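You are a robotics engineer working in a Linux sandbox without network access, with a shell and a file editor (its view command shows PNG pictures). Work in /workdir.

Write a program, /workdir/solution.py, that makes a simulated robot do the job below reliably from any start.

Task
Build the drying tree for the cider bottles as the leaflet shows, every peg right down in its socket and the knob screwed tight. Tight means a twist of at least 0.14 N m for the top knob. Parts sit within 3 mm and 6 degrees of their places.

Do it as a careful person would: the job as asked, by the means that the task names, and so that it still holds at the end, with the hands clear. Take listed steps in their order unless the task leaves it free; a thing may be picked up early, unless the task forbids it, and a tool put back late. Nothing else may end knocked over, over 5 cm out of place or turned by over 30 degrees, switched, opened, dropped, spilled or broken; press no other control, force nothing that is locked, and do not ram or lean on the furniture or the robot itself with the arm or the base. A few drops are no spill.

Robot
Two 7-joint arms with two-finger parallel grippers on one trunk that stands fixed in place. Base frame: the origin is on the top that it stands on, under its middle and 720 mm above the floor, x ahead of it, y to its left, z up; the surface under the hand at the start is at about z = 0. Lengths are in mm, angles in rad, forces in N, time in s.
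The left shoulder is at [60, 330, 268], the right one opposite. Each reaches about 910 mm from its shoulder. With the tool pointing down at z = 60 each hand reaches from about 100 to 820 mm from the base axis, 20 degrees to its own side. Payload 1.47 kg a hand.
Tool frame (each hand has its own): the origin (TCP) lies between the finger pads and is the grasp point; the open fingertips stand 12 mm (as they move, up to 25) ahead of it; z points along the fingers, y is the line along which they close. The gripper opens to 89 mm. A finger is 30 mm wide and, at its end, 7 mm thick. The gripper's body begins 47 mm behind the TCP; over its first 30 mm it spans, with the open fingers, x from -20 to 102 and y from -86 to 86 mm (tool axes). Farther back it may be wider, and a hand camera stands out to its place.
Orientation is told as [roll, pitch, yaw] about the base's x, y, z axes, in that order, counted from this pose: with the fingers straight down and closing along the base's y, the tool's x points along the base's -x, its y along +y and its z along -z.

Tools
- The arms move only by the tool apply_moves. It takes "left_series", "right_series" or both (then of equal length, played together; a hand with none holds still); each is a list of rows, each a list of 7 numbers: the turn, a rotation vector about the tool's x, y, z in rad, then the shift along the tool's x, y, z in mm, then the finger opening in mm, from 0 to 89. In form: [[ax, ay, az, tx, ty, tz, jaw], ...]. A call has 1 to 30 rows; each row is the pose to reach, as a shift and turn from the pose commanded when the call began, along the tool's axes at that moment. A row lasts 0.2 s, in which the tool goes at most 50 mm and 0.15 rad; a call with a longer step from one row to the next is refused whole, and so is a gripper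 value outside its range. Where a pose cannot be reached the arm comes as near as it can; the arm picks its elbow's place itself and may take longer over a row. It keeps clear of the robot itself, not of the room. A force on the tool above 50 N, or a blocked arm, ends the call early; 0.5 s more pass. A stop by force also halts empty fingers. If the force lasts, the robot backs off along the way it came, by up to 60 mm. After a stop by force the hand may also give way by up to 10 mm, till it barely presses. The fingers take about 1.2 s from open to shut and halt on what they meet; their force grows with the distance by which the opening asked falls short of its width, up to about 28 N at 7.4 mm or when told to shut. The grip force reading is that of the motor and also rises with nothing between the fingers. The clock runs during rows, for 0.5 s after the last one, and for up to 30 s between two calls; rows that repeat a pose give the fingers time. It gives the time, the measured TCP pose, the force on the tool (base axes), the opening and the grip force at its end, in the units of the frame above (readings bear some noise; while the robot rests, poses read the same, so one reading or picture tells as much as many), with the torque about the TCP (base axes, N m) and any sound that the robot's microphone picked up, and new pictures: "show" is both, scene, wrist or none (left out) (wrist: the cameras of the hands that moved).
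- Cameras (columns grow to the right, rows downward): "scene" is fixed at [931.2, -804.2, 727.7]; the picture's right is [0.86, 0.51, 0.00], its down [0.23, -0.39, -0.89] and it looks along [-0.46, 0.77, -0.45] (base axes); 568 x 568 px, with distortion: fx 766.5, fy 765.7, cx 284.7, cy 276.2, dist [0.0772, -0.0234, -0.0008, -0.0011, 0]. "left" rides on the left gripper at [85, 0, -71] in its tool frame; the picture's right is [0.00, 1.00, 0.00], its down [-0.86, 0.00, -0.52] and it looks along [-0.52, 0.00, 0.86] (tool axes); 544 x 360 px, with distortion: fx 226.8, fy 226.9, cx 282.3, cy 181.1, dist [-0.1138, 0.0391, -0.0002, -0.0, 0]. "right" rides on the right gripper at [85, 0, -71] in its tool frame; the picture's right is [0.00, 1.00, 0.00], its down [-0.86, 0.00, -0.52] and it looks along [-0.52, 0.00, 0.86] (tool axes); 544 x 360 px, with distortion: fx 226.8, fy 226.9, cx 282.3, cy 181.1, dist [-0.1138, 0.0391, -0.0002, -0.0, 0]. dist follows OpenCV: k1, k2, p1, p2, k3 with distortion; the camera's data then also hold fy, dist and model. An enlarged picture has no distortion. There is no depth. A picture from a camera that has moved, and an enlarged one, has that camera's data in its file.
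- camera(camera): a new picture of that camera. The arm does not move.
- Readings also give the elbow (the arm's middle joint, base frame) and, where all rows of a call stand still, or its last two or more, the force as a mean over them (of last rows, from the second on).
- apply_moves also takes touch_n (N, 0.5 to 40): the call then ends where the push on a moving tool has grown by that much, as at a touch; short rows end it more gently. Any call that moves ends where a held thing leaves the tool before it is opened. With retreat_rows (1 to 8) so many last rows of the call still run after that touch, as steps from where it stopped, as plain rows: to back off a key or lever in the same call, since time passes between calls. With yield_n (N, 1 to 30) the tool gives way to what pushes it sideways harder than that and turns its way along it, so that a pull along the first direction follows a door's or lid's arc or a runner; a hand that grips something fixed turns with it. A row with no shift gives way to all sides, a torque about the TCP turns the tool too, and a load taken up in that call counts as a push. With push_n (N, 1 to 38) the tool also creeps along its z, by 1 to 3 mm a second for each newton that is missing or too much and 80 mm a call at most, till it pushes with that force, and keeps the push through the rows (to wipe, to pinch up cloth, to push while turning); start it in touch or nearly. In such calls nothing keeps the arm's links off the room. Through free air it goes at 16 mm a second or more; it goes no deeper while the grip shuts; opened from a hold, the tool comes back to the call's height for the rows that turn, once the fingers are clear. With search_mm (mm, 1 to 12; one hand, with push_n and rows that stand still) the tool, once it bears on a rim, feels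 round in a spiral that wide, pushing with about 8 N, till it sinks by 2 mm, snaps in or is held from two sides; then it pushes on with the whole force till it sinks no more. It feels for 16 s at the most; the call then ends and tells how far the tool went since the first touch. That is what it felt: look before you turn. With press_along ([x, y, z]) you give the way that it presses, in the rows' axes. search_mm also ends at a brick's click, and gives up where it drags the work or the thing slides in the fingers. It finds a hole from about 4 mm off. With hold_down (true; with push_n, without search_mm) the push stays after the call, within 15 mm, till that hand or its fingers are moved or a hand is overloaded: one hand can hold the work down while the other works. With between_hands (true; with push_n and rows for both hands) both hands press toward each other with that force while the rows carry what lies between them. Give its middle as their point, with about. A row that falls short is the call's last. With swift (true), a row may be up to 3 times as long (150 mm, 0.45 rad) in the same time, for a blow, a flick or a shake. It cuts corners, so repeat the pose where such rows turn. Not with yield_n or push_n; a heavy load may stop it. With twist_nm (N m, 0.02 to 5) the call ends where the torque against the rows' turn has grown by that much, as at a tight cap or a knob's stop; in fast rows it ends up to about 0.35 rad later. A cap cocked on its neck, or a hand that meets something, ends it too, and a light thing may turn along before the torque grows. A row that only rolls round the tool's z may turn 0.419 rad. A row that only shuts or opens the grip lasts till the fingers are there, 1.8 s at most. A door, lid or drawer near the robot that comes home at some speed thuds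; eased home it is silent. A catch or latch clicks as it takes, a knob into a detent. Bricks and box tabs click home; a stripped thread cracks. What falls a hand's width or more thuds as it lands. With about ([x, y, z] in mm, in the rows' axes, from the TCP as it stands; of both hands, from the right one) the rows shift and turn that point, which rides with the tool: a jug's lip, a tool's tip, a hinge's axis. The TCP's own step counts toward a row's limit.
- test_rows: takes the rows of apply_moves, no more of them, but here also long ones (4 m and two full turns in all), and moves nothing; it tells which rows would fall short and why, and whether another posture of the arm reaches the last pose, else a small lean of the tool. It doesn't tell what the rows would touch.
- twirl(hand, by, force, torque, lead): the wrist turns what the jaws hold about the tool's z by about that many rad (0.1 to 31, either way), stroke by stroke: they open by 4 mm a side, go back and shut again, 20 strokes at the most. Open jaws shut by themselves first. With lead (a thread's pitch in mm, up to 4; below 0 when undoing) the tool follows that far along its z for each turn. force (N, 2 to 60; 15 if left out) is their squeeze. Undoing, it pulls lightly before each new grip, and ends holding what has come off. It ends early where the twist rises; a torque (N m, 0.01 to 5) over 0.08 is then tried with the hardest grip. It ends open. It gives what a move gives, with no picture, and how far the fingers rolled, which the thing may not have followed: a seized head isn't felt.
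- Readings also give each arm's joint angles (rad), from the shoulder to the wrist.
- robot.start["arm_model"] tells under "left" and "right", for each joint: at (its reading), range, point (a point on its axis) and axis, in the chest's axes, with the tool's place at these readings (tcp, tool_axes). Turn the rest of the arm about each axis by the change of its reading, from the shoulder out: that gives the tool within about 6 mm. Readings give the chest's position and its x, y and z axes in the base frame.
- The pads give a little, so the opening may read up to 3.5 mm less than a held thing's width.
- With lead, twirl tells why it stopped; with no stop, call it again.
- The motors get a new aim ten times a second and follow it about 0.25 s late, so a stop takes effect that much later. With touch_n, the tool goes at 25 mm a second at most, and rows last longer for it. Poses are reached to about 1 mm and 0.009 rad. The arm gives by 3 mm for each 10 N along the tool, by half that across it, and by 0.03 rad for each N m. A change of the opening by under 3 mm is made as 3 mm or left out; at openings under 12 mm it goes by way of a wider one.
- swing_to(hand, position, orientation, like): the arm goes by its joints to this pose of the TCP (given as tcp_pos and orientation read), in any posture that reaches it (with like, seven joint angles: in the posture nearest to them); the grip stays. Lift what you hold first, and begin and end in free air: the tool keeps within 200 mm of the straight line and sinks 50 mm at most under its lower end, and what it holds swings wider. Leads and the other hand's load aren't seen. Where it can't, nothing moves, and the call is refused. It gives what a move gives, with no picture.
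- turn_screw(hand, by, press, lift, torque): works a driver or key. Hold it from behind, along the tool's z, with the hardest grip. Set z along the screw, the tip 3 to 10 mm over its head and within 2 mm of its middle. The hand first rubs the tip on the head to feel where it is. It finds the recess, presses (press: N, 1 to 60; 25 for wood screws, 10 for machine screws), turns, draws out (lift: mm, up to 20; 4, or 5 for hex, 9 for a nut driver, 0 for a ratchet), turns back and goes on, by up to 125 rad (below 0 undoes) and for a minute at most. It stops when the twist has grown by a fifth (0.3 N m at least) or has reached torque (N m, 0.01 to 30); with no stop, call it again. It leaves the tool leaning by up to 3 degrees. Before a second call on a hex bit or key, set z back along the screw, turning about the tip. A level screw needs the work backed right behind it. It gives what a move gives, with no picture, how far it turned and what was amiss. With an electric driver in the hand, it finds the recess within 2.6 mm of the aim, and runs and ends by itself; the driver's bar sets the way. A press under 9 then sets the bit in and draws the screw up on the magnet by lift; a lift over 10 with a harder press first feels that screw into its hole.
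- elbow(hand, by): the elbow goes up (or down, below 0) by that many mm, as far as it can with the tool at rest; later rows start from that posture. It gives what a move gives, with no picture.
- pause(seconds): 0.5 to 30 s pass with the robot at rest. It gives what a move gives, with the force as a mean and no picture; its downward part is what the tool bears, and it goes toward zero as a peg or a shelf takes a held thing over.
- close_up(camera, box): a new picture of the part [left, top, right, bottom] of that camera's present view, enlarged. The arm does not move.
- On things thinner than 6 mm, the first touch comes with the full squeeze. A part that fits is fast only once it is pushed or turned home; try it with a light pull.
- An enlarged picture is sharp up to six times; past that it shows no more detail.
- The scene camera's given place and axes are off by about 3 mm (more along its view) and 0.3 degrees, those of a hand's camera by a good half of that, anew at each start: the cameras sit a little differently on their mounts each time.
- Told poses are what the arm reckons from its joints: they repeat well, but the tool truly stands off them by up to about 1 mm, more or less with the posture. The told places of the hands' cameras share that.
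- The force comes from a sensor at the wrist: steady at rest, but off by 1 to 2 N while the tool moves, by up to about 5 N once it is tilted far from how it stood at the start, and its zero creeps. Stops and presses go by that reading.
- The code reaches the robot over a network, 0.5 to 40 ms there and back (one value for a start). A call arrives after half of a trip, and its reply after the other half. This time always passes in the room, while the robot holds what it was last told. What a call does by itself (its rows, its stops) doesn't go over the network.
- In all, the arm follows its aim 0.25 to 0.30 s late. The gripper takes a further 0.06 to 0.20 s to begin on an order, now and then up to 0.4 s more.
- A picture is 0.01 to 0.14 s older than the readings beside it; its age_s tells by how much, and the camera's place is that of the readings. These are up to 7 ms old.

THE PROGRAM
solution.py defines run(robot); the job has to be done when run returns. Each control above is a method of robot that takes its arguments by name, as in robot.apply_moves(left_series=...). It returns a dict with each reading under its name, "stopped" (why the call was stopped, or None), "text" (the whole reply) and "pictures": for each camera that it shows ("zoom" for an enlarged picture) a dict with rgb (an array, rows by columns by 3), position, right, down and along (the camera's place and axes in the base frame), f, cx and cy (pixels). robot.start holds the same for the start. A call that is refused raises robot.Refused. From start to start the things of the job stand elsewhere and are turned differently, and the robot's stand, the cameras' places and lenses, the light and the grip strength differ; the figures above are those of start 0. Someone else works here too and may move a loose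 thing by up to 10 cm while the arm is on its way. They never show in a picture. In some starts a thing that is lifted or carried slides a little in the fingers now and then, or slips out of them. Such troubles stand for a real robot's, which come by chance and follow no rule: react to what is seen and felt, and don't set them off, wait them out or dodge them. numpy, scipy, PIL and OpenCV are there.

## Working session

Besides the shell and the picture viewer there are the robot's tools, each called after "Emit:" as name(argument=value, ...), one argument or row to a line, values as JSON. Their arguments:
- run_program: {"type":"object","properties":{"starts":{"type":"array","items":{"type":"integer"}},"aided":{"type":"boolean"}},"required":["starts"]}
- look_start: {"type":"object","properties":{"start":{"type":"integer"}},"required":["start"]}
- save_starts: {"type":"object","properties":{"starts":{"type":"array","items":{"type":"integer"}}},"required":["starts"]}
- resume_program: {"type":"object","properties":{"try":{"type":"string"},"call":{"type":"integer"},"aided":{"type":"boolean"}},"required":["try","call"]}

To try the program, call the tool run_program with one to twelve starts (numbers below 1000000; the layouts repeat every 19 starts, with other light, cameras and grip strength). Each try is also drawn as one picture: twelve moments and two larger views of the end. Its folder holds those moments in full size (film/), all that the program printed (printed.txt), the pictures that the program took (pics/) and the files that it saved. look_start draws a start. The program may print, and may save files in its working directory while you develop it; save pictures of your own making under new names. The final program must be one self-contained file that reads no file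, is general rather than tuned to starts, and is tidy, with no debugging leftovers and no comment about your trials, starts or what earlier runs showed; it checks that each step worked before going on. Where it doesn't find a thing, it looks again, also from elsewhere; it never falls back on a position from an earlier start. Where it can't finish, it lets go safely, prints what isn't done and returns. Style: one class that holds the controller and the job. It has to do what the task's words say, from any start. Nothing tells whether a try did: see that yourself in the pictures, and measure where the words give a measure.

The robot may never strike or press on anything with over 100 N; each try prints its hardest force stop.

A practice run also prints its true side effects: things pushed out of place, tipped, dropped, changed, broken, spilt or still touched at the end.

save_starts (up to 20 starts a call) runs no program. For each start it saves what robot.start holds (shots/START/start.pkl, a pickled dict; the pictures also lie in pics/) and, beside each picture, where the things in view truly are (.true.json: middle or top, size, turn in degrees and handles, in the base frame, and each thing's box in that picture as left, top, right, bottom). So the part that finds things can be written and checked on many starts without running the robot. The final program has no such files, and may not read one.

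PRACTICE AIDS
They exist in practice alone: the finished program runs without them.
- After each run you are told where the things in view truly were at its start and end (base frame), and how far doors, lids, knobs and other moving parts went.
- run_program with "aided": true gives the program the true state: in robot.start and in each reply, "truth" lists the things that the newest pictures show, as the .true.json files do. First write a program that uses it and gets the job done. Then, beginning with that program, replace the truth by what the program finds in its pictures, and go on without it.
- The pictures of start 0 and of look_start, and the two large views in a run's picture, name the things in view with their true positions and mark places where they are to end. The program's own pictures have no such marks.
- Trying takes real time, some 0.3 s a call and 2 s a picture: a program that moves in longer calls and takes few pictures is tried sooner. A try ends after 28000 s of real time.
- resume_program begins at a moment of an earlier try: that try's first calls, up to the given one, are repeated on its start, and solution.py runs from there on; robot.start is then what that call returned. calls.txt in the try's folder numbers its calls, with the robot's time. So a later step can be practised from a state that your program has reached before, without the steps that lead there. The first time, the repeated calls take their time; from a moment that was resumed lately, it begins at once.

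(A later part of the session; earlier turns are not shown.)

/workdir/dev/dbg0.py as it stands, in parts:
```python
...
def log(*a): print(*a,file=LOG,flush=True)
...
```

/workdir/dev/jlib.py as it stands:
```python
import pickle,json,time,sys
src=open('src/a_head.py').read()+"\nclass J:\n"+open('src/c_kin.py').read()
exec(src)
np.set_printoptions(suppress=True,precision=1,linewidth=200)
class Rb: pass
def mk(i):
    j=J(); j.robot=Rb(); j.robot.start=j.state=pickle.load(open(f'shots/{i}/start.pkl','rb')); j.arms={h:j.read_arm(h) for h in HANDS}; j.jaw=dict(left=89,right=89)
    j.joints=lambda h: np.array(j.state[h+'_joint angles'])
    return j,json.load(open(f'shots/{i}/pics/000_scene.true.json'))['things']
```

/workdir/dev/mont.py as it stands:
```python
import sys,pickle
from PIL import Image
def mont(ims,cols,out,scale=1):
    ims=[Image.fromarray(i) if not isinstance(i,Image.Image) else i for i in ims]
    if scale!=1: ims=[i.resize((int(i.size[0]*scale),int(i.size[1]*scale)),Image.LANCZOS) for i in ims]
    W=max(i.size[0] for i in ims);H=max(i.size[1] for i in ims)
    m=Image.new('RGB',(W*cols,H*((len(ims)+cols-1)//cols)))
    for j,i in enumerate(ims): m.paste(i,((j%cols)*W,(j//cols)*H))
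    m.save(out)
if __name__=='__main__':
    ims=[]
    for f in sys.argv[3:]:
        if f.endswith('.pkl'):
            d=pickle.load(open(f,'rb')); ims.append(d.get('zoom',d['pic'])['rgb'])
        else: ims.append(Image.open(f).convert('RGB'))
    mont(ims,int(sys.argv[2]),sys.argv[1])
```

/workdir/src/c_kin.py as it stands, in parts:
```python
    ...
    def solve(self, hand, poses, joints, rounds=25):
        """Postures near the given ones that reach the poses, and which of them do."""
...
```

Emit:
resume_program(
  try="006_start18",
  call=133,
  aided=true,
)

```text
start 18: the program ran to its end; ended at 390 s after 61 calls; force stops 1, the hardest at 52 N; side effects: none; picture: runs/008_start18/film.png
truly, at the start (base frame, mm): drip dish middle [428.0, 28.0, 35.0], turned -11.0 degrees; red tier middle [273.0, -261.0, 68.0], turned 43.0 degrees; green tier middle [654.0, 158.0, 63.0], turned -124.0 degrees; bottle peg middle [106.0, -169.0, 66.0], turned 37.0 degrees; bottle peg middle [147.0, -138.0, 66.0], turned 37.0 degrees; bottle peg middle [189.0, -107.0, 66.0], turned 37.0 degrees; bottle peg middle [75.0, -128.0, 66.0], turned 37.0 degrees; bottle peg middle [116.0, -96.0, 66.0], turned 37.0 degrees; bottle peg middle [158.0, -65.0, 66.0], turned 37.0 degrees; bottle peg middle [471.0, 326.0, 66.0], turned 40.0 degrees; bottle peg middle [510.0, 360.0, 66.0], turned 40.0 degrees; bottle peg middle [550.0, 393.0, 66.0], turned 40.0 degrees; bottle peg middle [437.0, 366.0, 66.0], turned 40.0 degrees; bottle peg middle [477.0, 399.0, 66.0], turned 40.0 degrees; bottle peg middle [516.0, 433.0, 66.0], turned 40.0 degrees; top knob middle [673.0, 349.0, 18.0], turned 73.0 degrees
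truly, at the end (base frame, mm): drip dish middle [428.0, 28.0, 35.0], turned -11.0 degrees; red tier middle [428.0, 28.0, 118.0], turned -14.0 degrees; green tier middle [428.0, 28.0, 228.0], turned -107.0 degrees; bottle peg middle [106.0, -169.0, 66.0], turned 37.0 degrees; bottle peg middle [376.0, -27.0, 136.0], turned -91.0 degrees; bottle peg middle [449.0, -41.0, 131.0], turned -29.0 degrees; bottle peg middle [75.0, -128.0, 66.0], turned 37.0 degrees; bottle peg middle [116.0, -96.0, 66.0], turned 37.0 degrees; bottle peg middle [158.0, -65.0, 66.0], turned 37.0 degrees; bottle peg middle [448.0, 89.0, 236.0], turned 17.0 degrees; bottle peg middle [510.0, 360.0, 66.0], turned 40.0 degrees; bottle peg middle [550.0, 393.0, 66.0], turned 40.0 degrees; bottle peg middle [437.0, 366.0, 66.0], turned 40.0 degrees; bottle peg middle [477.0, 399.0, 66.0], turned 40.0 degrees; bottle peg middle [516.0, 433.0, 66.0], turned 40.0 degrees; top knob middle [428.0, 28.0, 298.0], turned 87.0 degrees
```

```bash
cd /workdir; sed 's/\["left joints.*//' runs/008_start18/log.txt | cut -c1-260
```

```text
  335.7 apply l {} [450.0, 144.3, 313.7] [0.602, -0.004, 2.948] F [0.0, -0.8, 0.0] M [0.07, -0.01, 0.0] w 16.4 0.0  
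   moved [ 0.19  0.2  -0.35] Ftool [0.15 0.65 0.44] [([441.0, 91.0, 236.0], 24.0, 35), ([428.0, 28.0, 35.0], -11.0, 0), ([428.0, 28.0, 118.0], -14.0, 0), ([428.0, 28.0, 228.0], -101.0, 0)]
  337.1 apply l {} [440.7, 99.6, 246.9] [0.602, -0.004, 2.948] F [0.0, -0.5, 0.2] M [0.05, -0.02, 0.01] w 16.4 0.1  
   moved [-0.06 -0.01 80.56] Ftool [0.1  0.52 0.11] [([441.0, 91.0, 236.0], 24.0, 35), ([428.0, 28.0, 35.0], -11.0, 0), ([428.0, 28.0, 118.0], -14.0, 0), ([428.0, 28.0, 228.0], -101.0, 0)]
  338.2 apply l {'touch_n': 3} [441.0, 98.7, 246.6] [0.602, -0.002, 2.949] F [0.4, 0.2, 1.5] M [0.05, 0.0, -0.01] w 16.4 0.1 stopped in row 3 (left hand): the force on the tool changed  ["stopped in row 3 (left hand): the force on the tool changed by as much a
   moved [ 0.4   0.51 81.27] Ftool [ 0.35  0.62 -1.39] [([441.0, 91.0, 236.0], 23.0, 36), ([428.0, 28.0, 35.0], -11.0, 0), ([428.0, 28.0, 118.0], -14.0, 0), ([427.0, 28.0, 228.0], -101.0, 0)]
  339.9 apply l {'touch_n': 10} [441.5, 98.9, 246.4] [0.604, -0.002, 2.946] F [0.2, 0.4, 1.6] M [0.03, -0.01, -0.01] w 16.4 0.1 stopped in row 5 (left hand): the force on the tool changed  ["stopped in row 5 (left hand): the force on the tool changed by as muc
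   moved [ 0.86  0.15 81.27] Ftool [ 0.12  0.55 -1.56] [([441.0, 91.0, 236.0], 23.0, 36), ([428.0, 28.0, 35.0], -11.0, 0), ([428.0, 28.0, 118.0], -13.0, 0), ([428.0, 28.0, 228.0], -102.0, 0)]
  342.5 apply l {'touch_n': 20} [446.0, 96.8, 246.3] [0.607, 0.01, 2.962] F [0.2, 0.9, 2.4] M [0.04, -0.02, -0.01] w 16.4 0.0 stopped in row 10 (left hand): the force on the tool changed ["stopped in row 10 (left hand): the force on the tool changed by as much
   moved [ 5.68  1.09 82.01] Ftool [ 0.06  0.61 -2.5 ] [([443.0, 89.0, 236.0], 23.0, 37), ([428.0, 28.0, 35.0], -11.0, 0), ([428.0, 26.0, 118.0], -13.0, 2), ([429.0, 25.0, 229.0], -102.0, 1)]
  346.0 apply l {'touch_n': 34} [454.9, 93.6, 246.8] [0.607, 0.037, 2.981] F [0.3, 2.0, 4.0] M [0.04, 0.02, -0.01] w 16.4 0.1 stopped in row 15 (left hand): the force on the tool changed ["stopped in row 15 (left hand): the force on the tool changed by as much
   moved [15.02  2.57 82.38] Ftool [ 0.12  0.62 -4.44] [([448.0, 86.0, 236.0], 22.0, 37), ([428.0, 28.0, 35.0], -11.0, 0), ([429.0, 25.0, 118.0], -12.0, 3), ([433.0, 23.0, 229.0], -102.0, 3)]
  348.4 apply l {'push_n': 38} [463.3, 89.6, 245.4] [0.608, 0.063, 2.999] F [2.5, 18.2, 32.5] M [0.16, 0.14, -0.07] w 16.8 0.6  
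   moved [24.04  3.7  84.81] Ftool [  1.93   3.45 -37.12] [([453.0, 83.0, 236.0], 21.0, 39), ([428.0, 28.0, 35.0], -11.0, 0), ([430.0, 23.0, 119.0], -12.0, 5), ([436.0, 20.0, 230.0], -103.0, 4)]
  350.2 apply l {} [467.4, 89.7, 247.3] [0.609, 0.07, 3.007] F [-0.4, 2.7, 4.8] M [0.04, 0.01, 0.05] w 16.4 0.1 stopped in row 5 (left hand): the force on the tool passed i ['stops so far: 1, the hardest at 52 N', 'stopped in row 5 (left hand): the force on th
   moved [28.04  4.06 82.73] Ftool [-0.42  0.62 -5.47] [([455.0, 83.0, 237.0], 21.0, 38), ([428.0, 28.0, 35.0], -11.0, 0), ([431.0, 24.0, 119.0], -11.0, 4), ([439.0, 20.0, 230.0], -102.0, 6)]
  351.8 apply l {} [469.1, 157.5, 343.2] [0.609, 0.071, 3.006] F [0.1, -0.2, -0.4] M [-0.03, 0.0, 0.0] w 16.4 0.0  ['stops so far: 1, the hardest at 52 N']
   moved [ 16.28   3.23 -34.14] Ftool [ 0.1  -0.08  0.44] [([448.0, 89.0, 236.0], 17.0, 35), ([428.0, 28.0, 35.0], -11.0, 0), ([428.0, 28.0, 118.0], -14.0, 0), ([428.0, 28.0, 228.0], -107.0, 0)]
[200, 50, 300, 300] (358, 544, 3) 310.4 318.5 188.2
[100, 100, 400, 200] (358, 544, 3) 386.9 334.5 236.1
[200, 100, 260, 160] (358, 544, 3) 1304.7 579.7 479.8
REFUSED close_up -20 is not a number from 0 to 544
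[-20, 100, 100, 200] -20 is not a number from 0 to 544
0 [ 0. -0.  0.] [0.11 0.03 0.28] [-0.   -0.82 -0.57]
0 [ 0. -0.  0.] [0.11 0.03 0.28] [-0.   -0.82 -0.57]
0.2 [ 0.15  0.11 -0.08] [-0.04 -0.08  0.36] [-0.   -0.82 -0.57]
0.2 [-0.18 -0.09  0.01] [0.14 0.01 0.35] [-0.   -0.82 -0.57]
0.2 [-0.18 -0.02 -0.09] [0.32 0.03 0.44] [-0.   -0.82 -0.57]
0.2 [-0.15 -0.11 -0.07] [0.47 0.14 0.51] [-0.   -0.82 -0.57]
0.5 [ 0.18  0.46 -0.06] [ 0.05  0.18 -0.08] [-0.   -0.82 -0.57]
0.5 [ 0.44 -0.21  0.11] [-0.39  0.4  -0.19] [-0.   -0.82 -0.57]
0.5 [ 0.38  0.04 -0.32] [0.43 0.31 0.07] [-0.   -0.82 -0.57]
0.5 [-0.44 -0.22  0.1 ] [ 0.87  0.53 -0.03] [-0.   -0.82 -0.57]
1 [-0.97 -0.2  -0.15] [0.84 0.8  0.09] [-0.   -0.82 -0.57]
1 [0.79 0.31 0.52] [ 0.14  0.47 -0.44] [-0.   -0.82 -0.57]
1 [-0.64 -0.13  0.76] [ 0.31  0.09 -0.37] [-0.   -0.82 -0.57]
1 [ 0.6  -0.51  0.61] [-0.08 -0.11  0.13] [-0.   -0.82 -0.57]
2 [1.71 0.99 0.34] [0.59 1.14 0.09] [-0.   -0.82 -0.57]
2 [-0.25  1.18  1.59] [-0.02  0.04  0.32] [-0.   -0.82 -0.57]
2 [1.6  1.16 0.32] [ 0.03  1.01 -0.07] [-0.   -0.82 -0.57]
2 [-1.76 -0.01  0.95] [ 0.52  0.52 -0.02] [-0.   -0.82 -0.57]
5 [-4.55  1.4   1.52] [0.39 0.05 0.17] [-0.   -0.82 -0.57]
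5 [ 2.28 -3.88 -2.17] [-0.15  0.45 -0.31] [-0.14 -1.96  1.06]
5 [-1.02 -2.73  4.06] [ 0.75 -0.2   0.23] [-0.   -0.82 -0.57]
5 [-3.82  2.54 -1.99] [0.31 0.8  0.16] [-0.   -0.82 -0.57]
15 [11.01  9.18  4.4 ] [0.45 0.44 0.07] [-0.14 -3.6  -0.08]
15 [-14.32   0.34   4.44] [-0.18  0.34  0.36] [-2.   -0.82 -0.57]
15 [ 6.94 -4.27 12.59] [ 0.1   0.63 -0.33] [-2.14 -1.96  1.06]
15 [-11.33  -5.68   8.02] [-0.11  0.45  0.49] [-2.   -0.82 -0.57]
x1 [1. 0. 0.] [0.09 0.35 0.53] [-0.07 -1.39  0.25]
x1 [1. 0. 0.] [0.14 0.61 0.44] [-0.07 -1.39  0.25]
x1 [1. 0. 0.] [-0.03  0.1   0.27] [-0.07 -1.39  0.25]
x1 [1. 0. 0.] [0.17 0.05 0.22] [-0.07 -1.39  0.25]
x1 [1. 0. 0.] [-0.    0.25 -0.42] [-0.07 -1.39  0.25]
x1 [1. 0. 0.] [0.29 0.66 0.09] [-0.07 -1.39  0.25]
x1 [1. 0. 0.] [0.14 0.27 0.26] [-0.07 -1.39  0.25]
x1 [1. 0. 0.] [0.14 0.23 0.08] [-0.07 -1.39  0.25]
z4 [ 0.  0. -4.] [0.18 0.29 0.34] [-0.07 -1.39  0.25]
z4 [ 0.  0. -4.] [0.11 0.37 0.59] [-0.07 -1.39  0.25]
z4 [ 0.  0. -4.] [0.03 0.34 0.29] [-0.07 -1.39  0.25]
z4 [ 0.  0. -4.] [-0.26  0.32  0.22] [-0.07 -1.39  0.25]
z4 [ 0.  0. -4.] [0.44 0.15 0.12] [-0.07 -1.39  0.25]
z4 [ 0.  0. -4.] [0.38 0.28 0.3 ] [-0.07 -1.39  0.25]
```

```bash
cd /workdir
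cat dev/ov.py; python3 - <<'E'
import sys,pickle
sys.path.insert(0,'dev')
from mont import mont
r='runs/004_start12/'
ims=[pickle.load(open(r+n+'.pkl','rb'))['zoom']['rgb'] for n in 'dish_a dish_w knob_a green_a pegA red_a'.split()]
ims.append(pickle.load(open(r+'s_dish.pkl','rb'))['zoom']['rgb'][120:478,:544])
ims.append(pickle.load(open('runs/006_start18/peg2_in.pkl','rb'))['pic']['rgb'])
ims.append(pickle.load(open('runs/006_start18/peg6_in.pkl','rb'))['pic']['rgb'])
mont(ims,3,'tmp/m.png')
E
```

```text
exec(open('dev/jlib.py').read())
sys.path.insert(0,'dev'); from vis0 import View; from mont import mont
ims=[]
for i in (9,11,4,13,0,15):
    j,T=mk(i); v=View(j.state['pictures']['scene']); im=cv2.resize(v.rgb,None,fx=1.2,fy=1.2)
    for h,col in(('left',(255,0,0)),('right',(0,0,255))):
        c,r=j.hull(h,j.joints(h),89)
        for p,rr in zip(c[0],r):
            z=(p-v.C)@v.R[2]; cv2.circle(im,tuple(int(x*1.2) for x in v.proj(p)),int(rr*v.f[0]/z*1.2),col,1)
    for a,b,rr in MAST:
        for p in np.linspace(a,b,5):
            z=(p-v.C)@v.R[2]; cv2.circle(im,tuple(int(x*1.2) for x in v.proj(p)),int(rr*v.f[0]/z*1.2),(0,255,0),1)
    ims.append(im[:480])
mont(ims,3,'tmp/a.png',0.9)
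```

View /workdir/tmp/m.png

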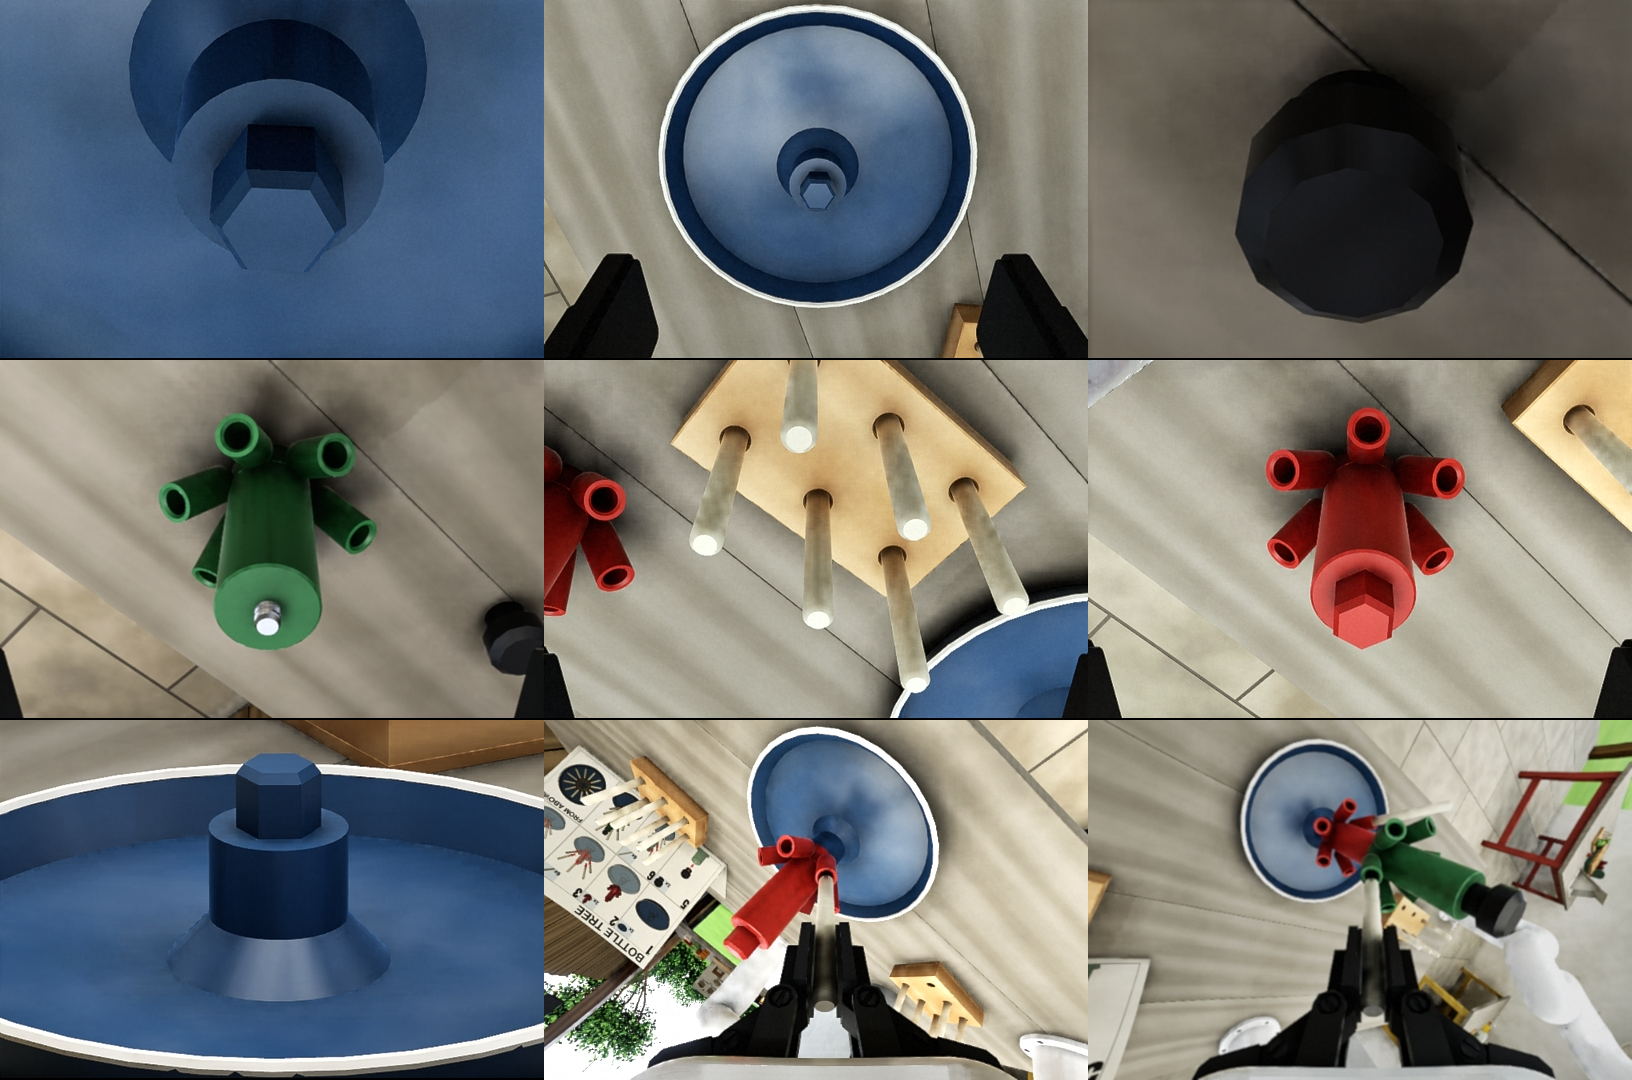

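```bash
cd /workdir; cat > src/a_head.py <<'E'
"""Builds the bottle drying tree: red tier, six pegs, green tier, knob, six more pegs.

Lengths are in mm and angles in rad. A pose is a 4 x 4 matrix in the base frame. Each part has its
origin in the middle of its foot and its z along its axis. Parts are found by their colour and
measured by fitting their edges in enlarged pictures; a held part is lined up with its seat by
measuring both with the same camera.
"""
import cv2
import numpy as np
from scipy.optimize import linear_sum_assignment
from scipy.spatial.transform import Rotation

HANDS = ("left", "right")
X, Y, Z = np.eye(3)
DOWN = np.diag([-1.0, 1.0, -1.0])  # tool axes at orientation [0, 0, 0]
SIXTH = np.pi / 3

# The parts.
HUB_TOP, HEX_H, TIER_H, STUD_H = 50.0, 20.0, 115.0, 10.0
SOCKET_TILT, MOUTH_R, MOUTH_Z, SOCKET_DEPTH = np.radians(35), 45.8, 45.1, 30.0
PEG_L, PEG_END_R = 120.0, 4.25
RACK_TOP = 30.0
RACK_HOLES = [(x, y, 6.0) for x in (-52, 0, 52) for y in (-26, 26)]
THREAD_PITCH = 1.5

# The hand as balls (x, y, z, radius) in the tool frame, without the fingers.
HAND_BALLS = [(0, y, z, r) for y in (-24, 24) for z, r in ((-72, 29), (-118, 36))] + [
    (92, 0, -82, 24), (58, 0, -108, 14), (-36, 0, -98, 25), (0, 0, -168, 48), (0, 0, -238, 50)]
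PALM = 46.3  # from the TCP back to the gripper's body
# The robot's own mast and its clamp as capsules (end, end, radius).
MAST = [((0, 10, 100), (-165, 10, 700), 30), ((-165, 10, 700), (-150, 10, 830), 45),
        ((-110, 5, 105), (45, 5, 105), 28), ((0, 0, 0), (0, 0, 50), 58)]


# ---------------------------------------------------------------------- geometry

def unit(v):
    v = np.asarray(v, float)
    return v / np.maximum(np.linalg.norm(v, axis=-1, keepdims=True), 1e-12)


def turn(rotvec):
    return Rotation.from_rotvec(rotvec).as_matrix()


def frame(at=(0, 0, 0), axes=np.eye(3)):
    pose = np.eye(4)
    pose[:3, :3], pose[:3, 3] = axes, at
    return pose


def upright(at, yaw):
    return frame(at, turn(Z * yaw))


def place(pose, points):
    return np.asarray(points, float) @ pose[:3, :3].T + pose[:3, 3]


def inverse(pose):
    return frame(-pose[:3, :3].T @ pose[:3, 3], pose[:3, :3].T)


def shifted(pose, by):
    """The pose shifted along the base's axes."""
    return frame(pose[:3, 3] + by, pose[:3, :3])


def ahead(pose, mm):
    """The pose shifted along its own z."""
    return pose @ frame(Z * mm)


def rolled(pose, angle):
    """The pose turned about its own z."""
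    return pose @ upright((0, 0, 0), angle)


def wrap(angle, period=2 * np.pi):
    return (angle + period / 2) % period - period / 2


def yaw_of(pose):
    return np.arctan2(pose[1, 0], pose[0, 0])


def tilt_of(pose):
    return np.arccos(np.clip(pose[2, 2], -1, 1))


def distance(pose, other):
    return np.linalg.norm(pose[:3, 3] - other[:3, 3])


def lattice(*ranges):
    return np.stack(np.meshgrid(*ranges, indexing="ij"), -1).astype(float)


def gap_to_capsules(points, capsules):
    """Distance of each point from the nearest of the capsules (end, end, radius)."""
    if not capsules:
        return np.full(points.shape[:-1], 1e3)
    a, b, r = (np.array(column, np.float32) for column in zip(*capsules))
    flat, along = points.reshape(-1, 3).astype(np.float32), b - a
    length2 = (along ** 2).sum(1) + 1e-6
    reach = flat @ along.T - (a * along).sum(1)
    t = np.clip(reach / length2, 0, 1)
    to_a = (flat ** 2).sum(1)[:, None] - 2 * flat @ a.T + (a ** 2).sum(1)
    gaps = np.sqrt(np.maximum(to_a - t * (2 * reach - t * length2), 0)) - r
    return gaps.min(1).reshape(points.shape[:-1])


def hidden(points, eye, cylinders):
    """Which points lie behind one of the cylinders (end, end, radius), as seen from the eye."""
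    a, b, r = (np.array(column, float) for column in zip(*cylinders))
    height, axis = np.linalg.norm(b - a, axis=1), unit(b - a)
    ray, start = unit(eye - points), points[:, None] - a
    start_z, ray_z = (start * axis).sum(2), ray @ axis.T + 1e-9
    slope = np.maximum(1 - ray_z ** 2, 1e-9)
    half = (start * ray[:, None]).sum(2) - start_z * ray_z
    root2 = half ** 2 - slope * ((start ** 2).sum(2) - start_z ** 2 - r ** 2)
    root, ends = np.sqrt(np.maximum(root2, 0)), np.sort([-start_z / ray_z, (height - start_z) / ray_z], 0)
    enters = np.maximum(np.maximum((-half - root) / slope, ends[0]), 1.0)
    leaves = np.minimum(np.minimum((root - half) / slope, ends[1]), np.linalg.norm(eye - points, axis=1)[:, None])
    return ((root2 > 0) & (leaves > enters)).any(1)


def placed(pose, capsules):
    return [(place(pose, a), place(pose, b), r) for a, b, r in capsules]


def socket_seat(k):
    """Pose of a peg that is right down in socket k, in its tier's frame."""
    return ahead(upright((0, 0, 0), k * SIXTH) @ frame((MOUTH_R, 0, MOUTH_Z), turn(Y * SOCKET_TILT)), -SOCKET_DEPTH)

E
cat > src/b_shapes.py <<'E'

# ---------------------------------------------------------------------- shapes
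# A shape has sharp edges (points and their directions), rods whose outlines show, solids that hide
# what lies behind them, a hull of capsules for the arms to avoid, and points inside and outside
# its coloured body. Its yaw repeats after the period.

def ring(radius, z, count, pose=np.eye(4)):
    angle = np.arange(count) * 2 * np.pi / count
    out = np.stack([np.cos(angle), np.sin(angle), 0 * angle], 1)
    return np.stack([place(pose, radius * out + z * Z), np.cross(Z, out) @ pose[:3, :3].T], 1)


def stroke(a, b, count):
    points = a + (np.arange(count)[:, None] + 0.5) / count * (b - a)
    return np.stack([points, np.tile(unit(b - a), (count, 1))], 1)


def loop(corners, count):
    corners = np.array(corners, float)
    return np.vstack([stroke(a, b, count) for a, b in zip(corners, np.roll(corners, -1, 0))])


def polygon(radius, z, sides, count):
    return loop(ring(radius, z, sides)[:, 0], count)


def hexagon(foot):
    """Edges of the hexagonal spigot that a tier sits on."""
    return [polygon(10.4, foot + HEX_H, 6, 4), polygon(12.7, foot + HEX_H - 3, 6, 4), polygon(12.7, foot, 6, 3)]


def shape(edges, rods=(), solids=(), hull=(), inside=(), outside=(), period=0.0):
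    edges = np.vstack(edges)
    return dict(edges=edges, rods=list(rods), solids=list(solids), hull=list(hull), period=period,
                inside=np.array(inside), outside=np.array(outside), size=np.linalg.norm(edges[:, 0, :2], axis=1).max())


def tier_shape(top_edges, top_r, top_h):
    mouths = [ahead(socket_seat(k), SOCKET_DEPTH) for k in range(6)]

    def sockets(start, end, radius):
        return [capsule for mouth in mouths for capsule in placed(mouth, [(Z * start, Z * end, radius)])]

    top = (Z * TIER_H, Z * (TIER_H + top_h - 3), top_r)
    return shape([ring(20.3, TIER_H - 0.3, 36), ring(21, 0.5, 24), *top_edges]
                 + [ring(r, 0, 16, mouth) for mouth in mouths for r in (9.7, 7.65)],
                 rods=[(Z * 45, Z * 112, 21), *sockets(-22, -1, 9.7)],
                 solids=[(Z, Z * (TIER_H - 1), 20.6), top, *sockets(-45, -0.3, 9.4)],
                 hull=[(Z * 21, Z * (TIER_H - 10), 22), top, *sockets(-30, -4, 11)],
                 inside=[*ring(14, 20, 4)[:, 0], *ring(14, 65, 4)[:, 0], *ring(14, 105, 4)[:, 0], *ring(30, 30, 6)[:, 0]],
                 outside=ring(80, 30, 16)[:, 0], period=SIXTH)


def box(half_x, half_y, z):
    return [(half_x * i, half_y * j, z) for i, j in ((1, 1), (-1, 1), (-1, -1), (1, -1))]


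HUB_EDGES = [ring(21, HUB_TOP, 24), ring(34, 7.2, 32), ring(21, 22, 16)]
HUB_SOLIDS = [(Z, Z * (HUB_TOP - 0.3), 20.6), (Z * HUB_TOP, Z * (HUB_TOP + HEX_H - 3), 10.8)]
RIM = ring(123, 16, 12)[:, 0]
SHAPES = {
    "dish": shape([*HUB_EDGES, ring(111.6, 7, 64), ring(120.6, 24.7, 64)], solids=HUB_SOLIDS,
                  hull=[(Z * 10, Z * 50, 22), *((a, b, 13) for a, b in zip(RIM, np.roll(RIM, 1, 0)))],
                  inside=[*ring(55, 10, 8)[:, 0], *ring(105, 10, 16)[:, 0]], outside=ring(150, 10, 24)[:, 0]),
    "hub": shape([*HUB_EDGES, *hexagon(HUB_TOP)], solids=HUB_SOLIDS, period=SIXTH),
    "red": tier_shape(hexagon(TIER_H), 10.8, HEX_H),
    "green": tier_shape([], 4.5, STUD_H + 3),
    "knob": shape([polygon(14, 36, 12, 3), polygon(19, 31, 12, 4), polygon(19, 17, 12, 4), ring(13, 0, 24)],
                  solids=[(Z * 17.3, Z * 30.7, 18), (Z * 0.3, Z * 35.7, 12.7)], hull=[(Z * 18, Z * 20, 21)],
                  inside=[*ring(12, 30, 8)[:, 0], Z * 30, Z * 15], outside=ring(42, 15, 12)[:, 0], period=SIXTH / 2),
    "rack": shape([loop(box(75, 48, RACK_TOP), 24), loop(box(75, 48, 0), 12)]
                  + [ring(7.3, RACK_TOP, 12, frame((x, y, 0))) for x, y, _ in RACK_HOLES],
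                  solids=[((-74, y, 15), (74, y, 15), 14.5) for y in (-33, -11, 11, 33)],
                  hull=[((-64, y, 15), (64, y, 15), 17) for y in (-33, 0, 33)],
                  inside=lattice((-68, -26, 26, 68), (-41, 0, 41), (RACK_TOP,)).reshape(-1, 3),
                  outside=loop(box(95, 68, 15), 6)[:, 0], period=np.pi),
    "peg": shape([ring(6, 2.2, 24), ring(6, PEG_L - 2.2, 24), ring(PEG_END_R, 0, 12), ring(PEG_END_R, PEG_L, 12)],
                 rods=[(Z * 4, Z * 60, 6), (Z * 60, Z * (PEG_L - 4), 6)],
                 solids=[(Z * 2.3, Z * (PEG_L - 2.3), 5.8)], hull=[(Z * 5, Z * (PEG_L - 5), 6)]),
}
# Colours against the table's, as logarithms: red over green, blue over green, lightness and its spread.
COLOURS = {"dish": (-0.32, 0.36, -0.4, 1.2), "red": (1.28, -0.08, -1.0, 1.2), "green": (-0.72, -0.45, -1.2, 1.2),
           "rack": (0.14, -0.28, 0.05, 0.6)}


def shape_of(name):
    return SHAPES[name.split()[0]]


def outline(form, pose, eye, solids):
    """The edge points of a shape that can be seen from the eye, and their directions."""
    local_eye, edges = place(inverse(pose), eye), [form["edges"]]
    for a, b, radius in form["rods"]:
        axis = unit(b - a)
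        toward = local_eye - a - axis * ((local_eye - a) @ axis)
        near = min(radius / np.linalg.norm(toward), 0.99)
        for side in (-1, 1):
            out = radius * (near * unit(toward) + side * np.sqrt(1 - near ** 2) * np.cross(axis, unit(toward)))
            edges.append(stroke(a + out, b + out, int(np.linalg.norm(b - a) / 6) + 1))
    edges = np.vstack(edges)
    points, directions = place(pose, edges[:, 0]), edges[:, 1] @ pose[:3, :3].T
    seen = ~hidden(points, eye, solids + placed(pose, form["solids"]))
    return points[seen], directions[seen]


# ---------------------------------------------------------------------- pictures

def project(view, points):
    """Pixels of the points; those that lie outside the lens's field get pixels far off the picture."""
    local = (points - view["eye"]) @ view["axes"].T
    flat = local[..., :2] / np.maximum(local[..., 2:], 1e-3)
    r2 = np.minimum((flat ** 2).sum(-1, keepdims=True), 4.0)
    return np.clip(flat * (1 + view["dist"][0] * r2 + view["dist"][1] * r2 ** 2) * view["f"] + view["c"], -1e4, 1e4)


def in_picture(view, pixels, margin=3):
    return ((pixels > margin) & (pixels < np.array(view["image"].shape[1::-1]) - 1 - margin)).all(-1)


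def sample(image, pixels, border=cv2.BORDER_CONSTANT):
    return cv2.remap(image, pixels.astype(np.float32), None, cv2.INTER_LINEAR, borderMode=border)


def pixel_normals(view, points, directions):
    pixels = project(view, points)
    along = unit(project(view, points + 0.1 * directions) - pixels)
    return pixels, along[:, ::-1] * (-1, 1)


def colour_match(view, kind, ground):
    """How well each pixel matches the colour of a kind of part, from 0 to 1."""
    tone = np.log(view["image"] + 0.05)
    pixels = project(view, ground[::4, ::4])
    tone = tone - np.median(sample(tone, pixels)[in_picture(view, pixels)], 0)
    red, blue, light = tone[..., 0] - tone[..., 1], tone[..., 2] - tone[..., 1], tone.mean(2)
    if kind == "knob":
        return np.clip(-2.5 * light - 0.8, 0, 1) * np.clip(2.5 - 7 * np.hypot(red, blue - 0.08), 0, 1)
    its_red, its_blue, its_light, spread = COLOURS[kind]
    along, across = np.array([red * its_red + blue * its_blue, red * its_blue - blue * its_red]) / (
        its_red ** 2 + its_blue ** 2)
    return np.clip(2.5 * along - 3.5 * abs(across) - 0.5, 0, 1) * np.exp(-((light - its_light) / spread) ** 4)


def likely_places(view, kind, height, reach=1000.0, step=5.0):
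    """Poses, best first, at which the picture has a patch of a part's colour and size."""
    form, ground = SHAPES[kind], lattice(np.arange(-100, reach, step), np.arange(-reach, reach, step), (0,))[:, :, 0]
    match = colour_match(view, kind, ground).astype(np.float32)
    points = np.vstack([form["inside"], form["outside"]])
    weights = np.r_[np.full(len(form["inside"]), 1 / len(form["inside"])),
                    np.full(len(form["outside"]), -1 / len(form["outside"]))]
    layers = {z: sample(match, project(view, ground + (z + height) * Z)) for z in set(points[:, 2])}
    yaws = np.arange(0, np.pi, np.pi / 18) if form["period"] > SIXTH else [0.0]
    scores = np.array([cv2.blur(sum(
        weight * np.roll(layers[z], (-round(x / step), -round(y / step)), (0, 1))
        for weight, (x, y, _), z in zip(weights, points @ turn(Z * yaw).T, points[:, 2])), (3, 3)) for yaw in yaws])
    found = []
    while scores.max() > 0.35 and len(found) < 4:
        k, i, j = np.unravel_index(scores.argmax(), scores.shape)
        found.append(upright(ground[i, j] + height * Z, yaws[k]))
        scores[:, np.linalg.norm(ground - ground[i, j], axis=2) < 40 + form["size"]] = 0
    return found


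def edge_maps(view, slack):
    """For eight directions: how strong an edge lies within slack pixels of each pixel."""
    tone = np.sqrt(view["image"] + 0.01)
    dx, dy = cv2.Sobel(tone, -1, 1, 0) / 8, cv2.Sobel(tone, -1, 0, 1) / 8
    xx, xy, yy = (dx * dx).sum(2), (dx * dy).sum(2), (dy * dy).sum(2)
    across = [np.sqrt(np.maximum(xx * c * c + 2 * xy * c * s + yy * s * s, 0)).astype(np.float32)
              for c, s in ring(1, 0, 16)[:8, 0, :2]]
    near = cv2.getStructuringElement(cv2.MORPH_ELLIPSE, (2 * int(slack) + 1,) * 2)
    edges = [np.maximum(across[k] - 1.5 * across[k - 4], 0) for k in range(8)]
    return np.array([cv2.GaussianBlur(cv2.dilate(e / (e + 0.012), near), (0, 0), 0.5 + slack / 2) for e in edges])


def best_pose(view, form, poses, shifts, solids, step):
    """Of the poses, each with all the shifts, the one whose outline lies on the strongest edges."""
    maps = edge_maps(view, 0.5 * step * pixels_per_mm(view, poses[0]))
    best, best_score = poses[0], 0.0
    for pose in poses:
        points, directions = outline(form, pose, view["eye"], solids)
        pixels, normals = pixel_normals(view, points, directions)
        bins = np.round(np.arctan2(normals[:, 1], normals[:, 0]) * 8 / np.pi).astype(int) % 8
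        pixels = project(view, points + shifts[:, None])
        column, row = np.moveaxis(np.round(np.clip(pixels, 0, np.array(maps.shape[:0:-1]) - 1)).astype(int), 2, 0)
        scores = (maps[bins, row, column] * in_picture(view, pixels)).sum(1) / (len(points) + 10)
        if scores.max() > best_score:
            best, best_score = shifted(pose, shifts[scores.argmax()]), scores.max()
    return best


def pixels_per_mm(view, pose):
    return view["f"][0] / np.linalg.norm(place(pose, Z * 40) - view["eye"])


def edge_offsets(view, pixels, normals, reach):
    """How far along its normal each pixel is from the nearest clear edge, or NaN."""
    offsets = np.arange(-reach - 1, reach + 1.1, 0.5)
    across = pixels[:, None] + normals[:, None] * offsets[:, None]
    profile = sum(sample(view["image"], across + aside * normals[:, None, ::-1] * (1, -1), cv2.BORDER_REPLICATE)
                  for aside in (-1.5, 0, 1.5)) / 3
    slope = np.linalg.norm(profile[:, 2:] - profile[:, :-2], axis=2)
    before, here, after = slope[:, :-2], slope[:, 1:-1], slope[:, 2:]
    clear = (here >= before) & (here > after) & (here > 0.024 * np.sqrt(profile[:, 2:-2].mean(2) + 0.01))
    worth = clear * np.sqrt(here) * np.exp(-(offsets[2:-2] / reach) ** 2)
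    peak = offsets[2:-2] + 0.25 * (before - after) / np.minimum(before - 2 * here + after, -1e-9)
    return np.where(worth.max(1) > 0, peak[np.arange(len(pixels)), worth.argmax(1)], np.nan)


def fit(view, form, pose, anchor, spread, solids, step):
    """Moves a pose till its outline lies on the picture's edges.

    It may shift and turn about the anchor's axes by about the spread. Returns the pose and the share
    of its outline that then lies on an edge.
    """
    move, first = np.zeros(6), max(3.0, 1.5 * step * pixels_per_mm(view, pose))
    for reach in [*np.geomspace(first, 2.5, 6), 2.5, 2.5]:
        moved = anchor @ frame(move[:3], turn(move[3:])) @ inverse(anchor) @ pose
        points, directions = outline(form, moved, view["eye"], solids)
        pixels, normals = pixel_normals(view, points, directions)
        shown = in_picture(view, pixels)
        if shown.sum() < 20:
            return pose, 0.0
        points, pixels, normals = points[shown], pixels[shown], normals[shown]
        offsets = np.nan_to_num(edge_offsets(view, pixels, normals, reach), nan=1e3)
        axes = anchor[:3, :3].T
        ways = [*axes, *(np.cross(axis, points - anchor[:3, 3]) for axis in axes)]
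        jacobian = np.array([((project(view, points + 1e-3 * way) - pixels) * normals).sum(1) / 1e-3 for way in ways])
        weighted = jacobian / (1 + (3 * offsets / reach) ** 2) ** 2
        stiffness = np.array(spread, float) ** -2
        move += np.linalg.solve(weighted @ jacobian.T + np.diag(stiffness), weighted @ offsets - stiffness * move)
    return moved, (abs(offsets) < 1.2).sum() / (len(offsets) + 5)

E
```

```text
(no output)
```

```bash
cd /workdir; grep -A1 twirl runs/006_start18/log.txt | cut -c1-700; grep -n -B3 -A1 "'touch_n': 4" runs/006_start18/log.txt | cut -c1-250; python3 - <<'E'
import pickle
d=pickle.load(open('/workdir/shots/3/start.pkl','rb'))
p=d['pictures']['left']; print({k:v for k,v in p.items() if k!='rgb'})
for h in('left','right'):
    m=d['arm_model'][h]; print(h); [print('  ',k,v) for k,v in m.items()]
E
```

```text
  202.4 twirl l {'by': 20, 'force': 20, 'torque': 0.25, 'lead': 2} [428.2, 29.2, 323.5] [-0.007, 0.002, -0.197] F [0.0, -0.5, 0.0] M [0.08, -0.01, 0.0] w 54.3 0.1  ['fingers rolled: 18.326', 'strokes: 7']
[{'name': 'top knob', 'centre': [428.0, 28.0, 303.0], 'size': [38.0, 38.0, 36.0], 'yaw': 125.0, 'tilt': 0, 'foot_top_z': [285.0, 321.0]}] [{'name': 'drip dish', 'centre': [428.0, 28.0, 35.0], 'size': [248.0, 248.0, 70.0], 'yaw': -11.0, 'tilt': 0, 'foot_top_z': [0.0, 70.0]}] [{'name': 'green tier', 'centre': [428.0, 28.0, 228.0], 'size': [108.0, 96.0, 125.0], 'yaw': -108.0, 'tilt': 0, 'foot_top_z': [165.0, 290.0]}]
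  267.8 twirl l {'by': 20, 'force': 20, 'torque': 0.25, 'lead': 2} [427.5, 28.4, 319.4] [0.0, -0.002, -0.195] F [-0.1, -0.5, 0.1] M [0.08, -0.02, 0.0] w 54.3 0.2  ['fingers rolled: 15.708', 'strokes: 6']
[{'name': 'top knob', 'centre': [428.0, 28.0, 299.0], 'size': [38.0, 38.0, 36.0], 'yaw': -55.0, 'tilt': 0, 'foot_top_z': [281.0, 317.0]}] [{'name': 'drip dish', 'centre': [428.0, 28.0, 35.0], 'size': [248.0, 248.0, 70.0], 'yaw': -11.0, 'tilt': 0, 'foot_top_z': [0.0, 70.0]}] [{'name': 'green tier', 'centre': [428.0, 28.0, 228.0], 'size': [108.0, 96.0, 125.0], 'yaw': -108.0, 'tilt': 0, 'foot_top_z': [165.0, 290.0]}]
  303.3 twirl l {'by': 20, 'force': 20, 'torque': 0.25, 'lead': 2} [427.4, 28.5, 317.8] [0.0, -0.009, 2.072] F [-0.1, -0.3, -0.2] M [0.03, -0.01, 0.0] w 54.3 0.0 the twist at the wrist rose to the torque asked for ['fingers rolled: 3.7', 'strokes: 4', 'stopped: the twist at the wrist rose to the torque asked for']
[{'name': 'top knob', 'centre': [428.0, 28.0, 298.0], 'size': [38.0, 38.0, 36.0], 'yaw': 89.0, 'tilt': 0, 'foot_top_z': [280.0, 316.0]}] [{'name': 'drip dish', 'centre': [428.0, 28.0, 35.0], 'size': [248.0, 248.0, 70.0], 'yaw': -11.0, 'tilt': 0, 'foot_top_z': [0.0, 70.0]}] [{'name': 'green tier', 'centre': [428.0, 28.0, 228.0], 'size': [108.0, 96.0, 125.0], 'yaw': -105.0, 'tilt': 0, 'foot_top_z': [165.0, 290.0]}]
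118-  -> None [ 0.5   0.01  0.19  1.61 -0.    1.52 -0.03]
119-  131.2 apply l {} [427.0, 26.8, 334.1] [0.003, 0.0, 2.428] F [-0.1, -0.2, -0.2] M [0.02, -0.02, 0.0] w 36.4 26.9  ["left joints allow a turn about the tool's z of: [2.967, -2.967]"]
120-  132.6 apply l {} [428.2, 28.1, 335.8] [0.003, 0.0, 2.428] F [0.3, -0.2, -0.2] M [0.03, 0.04, -0.01] w 36.4 27.2  ["left joints allow a turn about the tool's z of: [2.967, -2.967]"]
121:  134.7 apply l {'touch_n': 4} [428.4, 28.1, 327.2] [-0.002, 0.003, 2.419] F [-0.1, 0.1, 0.6] M [0.07, 0.08, -0.01] w 36.4 27.0 stopped in row 7 (left hand): the force on the tool changed by as much as was asked; the commanded pose now lies on th
122-  135.7 pause r {'seconds': 0.5} [300.4, -469.7, 400.1] [0.0, 0.001, 2.618] F [0.1, 0.3, 0.1] M [-0.03, 0.0, 0.0] w 29.6 0.1  
{'position': array([261.2, 307.8, 415.2]), 'right': array([0.e+00, 1.e+00, 1.e-04]), 'down': array([ 8.562e-01, -1.000e-04,  5.166e-01]), 'along': array([ 5.166e-01,  1.000e-04, -8.562e-01]), 'f': 226.8, 'cx': 282.3, 'cy': 181.1, 'fy': 226.9, 'dist': array([-0.1138,  0.0391, -0.0002, -0.    ,  0.    ]), 'model': 'radial', 'age_s': 0.085}
left
   at [1.41232, -1.07826, -0.69639, 2.21378, -0.6243, 1.83102, -2.2897]
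   range [[-3.05433, 3.05433], [-2.02458, 2.05949], [-3.05433, 3.05433], [-0.05236, 3.15905], [-3.05433, 3.05433], [-1.65806, 3.10669], [-3.05433, 3.05433]]
   point [[60.0, 330.0, 0.0], [60.0, 330.0, 0.0], [19.3, 584.9, 138.6], [55.5, 571.4, 174.1], [296.9, 364.3, 323.0], [296.9, 364.3, 323.0], [346.9, 307.1, 226.0]]
   axis [[0.0, 0.0, -1.0], [0.9875, 0.1578, 0.0], [0.139, -0.8701, -0.4729], [0.7097, 0.4206, -0.5652], [-0.6361, 0.7274, -0.2575], [0.7528, 0.6582, -0.0005], [0.0002, 0.0005, 1.0]]
   slides [False, False, False, False, False, False, False]
   tcp [346.8, 307.0, 76.2]
   tool_axes [[-1.0, 0.0004, 0.0002], [0.0004, 1.0, -0.0005], [-0.0002, -0.0005, -1.0]]
right
   at [0.36547, 0.12793, 0.32376, 1.76889, -0.04276, 1.25158, -2.44137]
   range [[-3.05433, 3.05433], [-2.02458, 2.05949], [-3.05433, 3.05433], [-0.05236, 3.15905], [-3.05433, 3.05433], [-1.65806, 3.10669], [-3.05433, 3.05433]]
   point [[60.0, -330.0, 0.0], [60.0, -330.0, 0.0], [94.9, -316.6, 290.6], [135.0, -283.4, 284.3], [404.4, -60.7, 250.3], [404.4, -60.7, 250.3], [462.5, -11.7, 153.3]]
   axis [[0.0, 0.0, 1.0], [-0.3575, 0.9339, 0.0], [0.1192, 0.0456, 0.9918], [-0.6336, 0.7726, 0.0406], [0.726, 0.6119, -0.3139], [-0.6445, 0.7646, 0.0], [0.0, 0.0, -1.0]]
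   slides [False, False, False, False, False, False, False]
   tcp [462.5, -11.7, 3.5]
   tool_axes [[-1.0, -0.0001, 0.0], [-0.0001, 1.0, 0.0], [0.0, 0.0, -1.0]]
```

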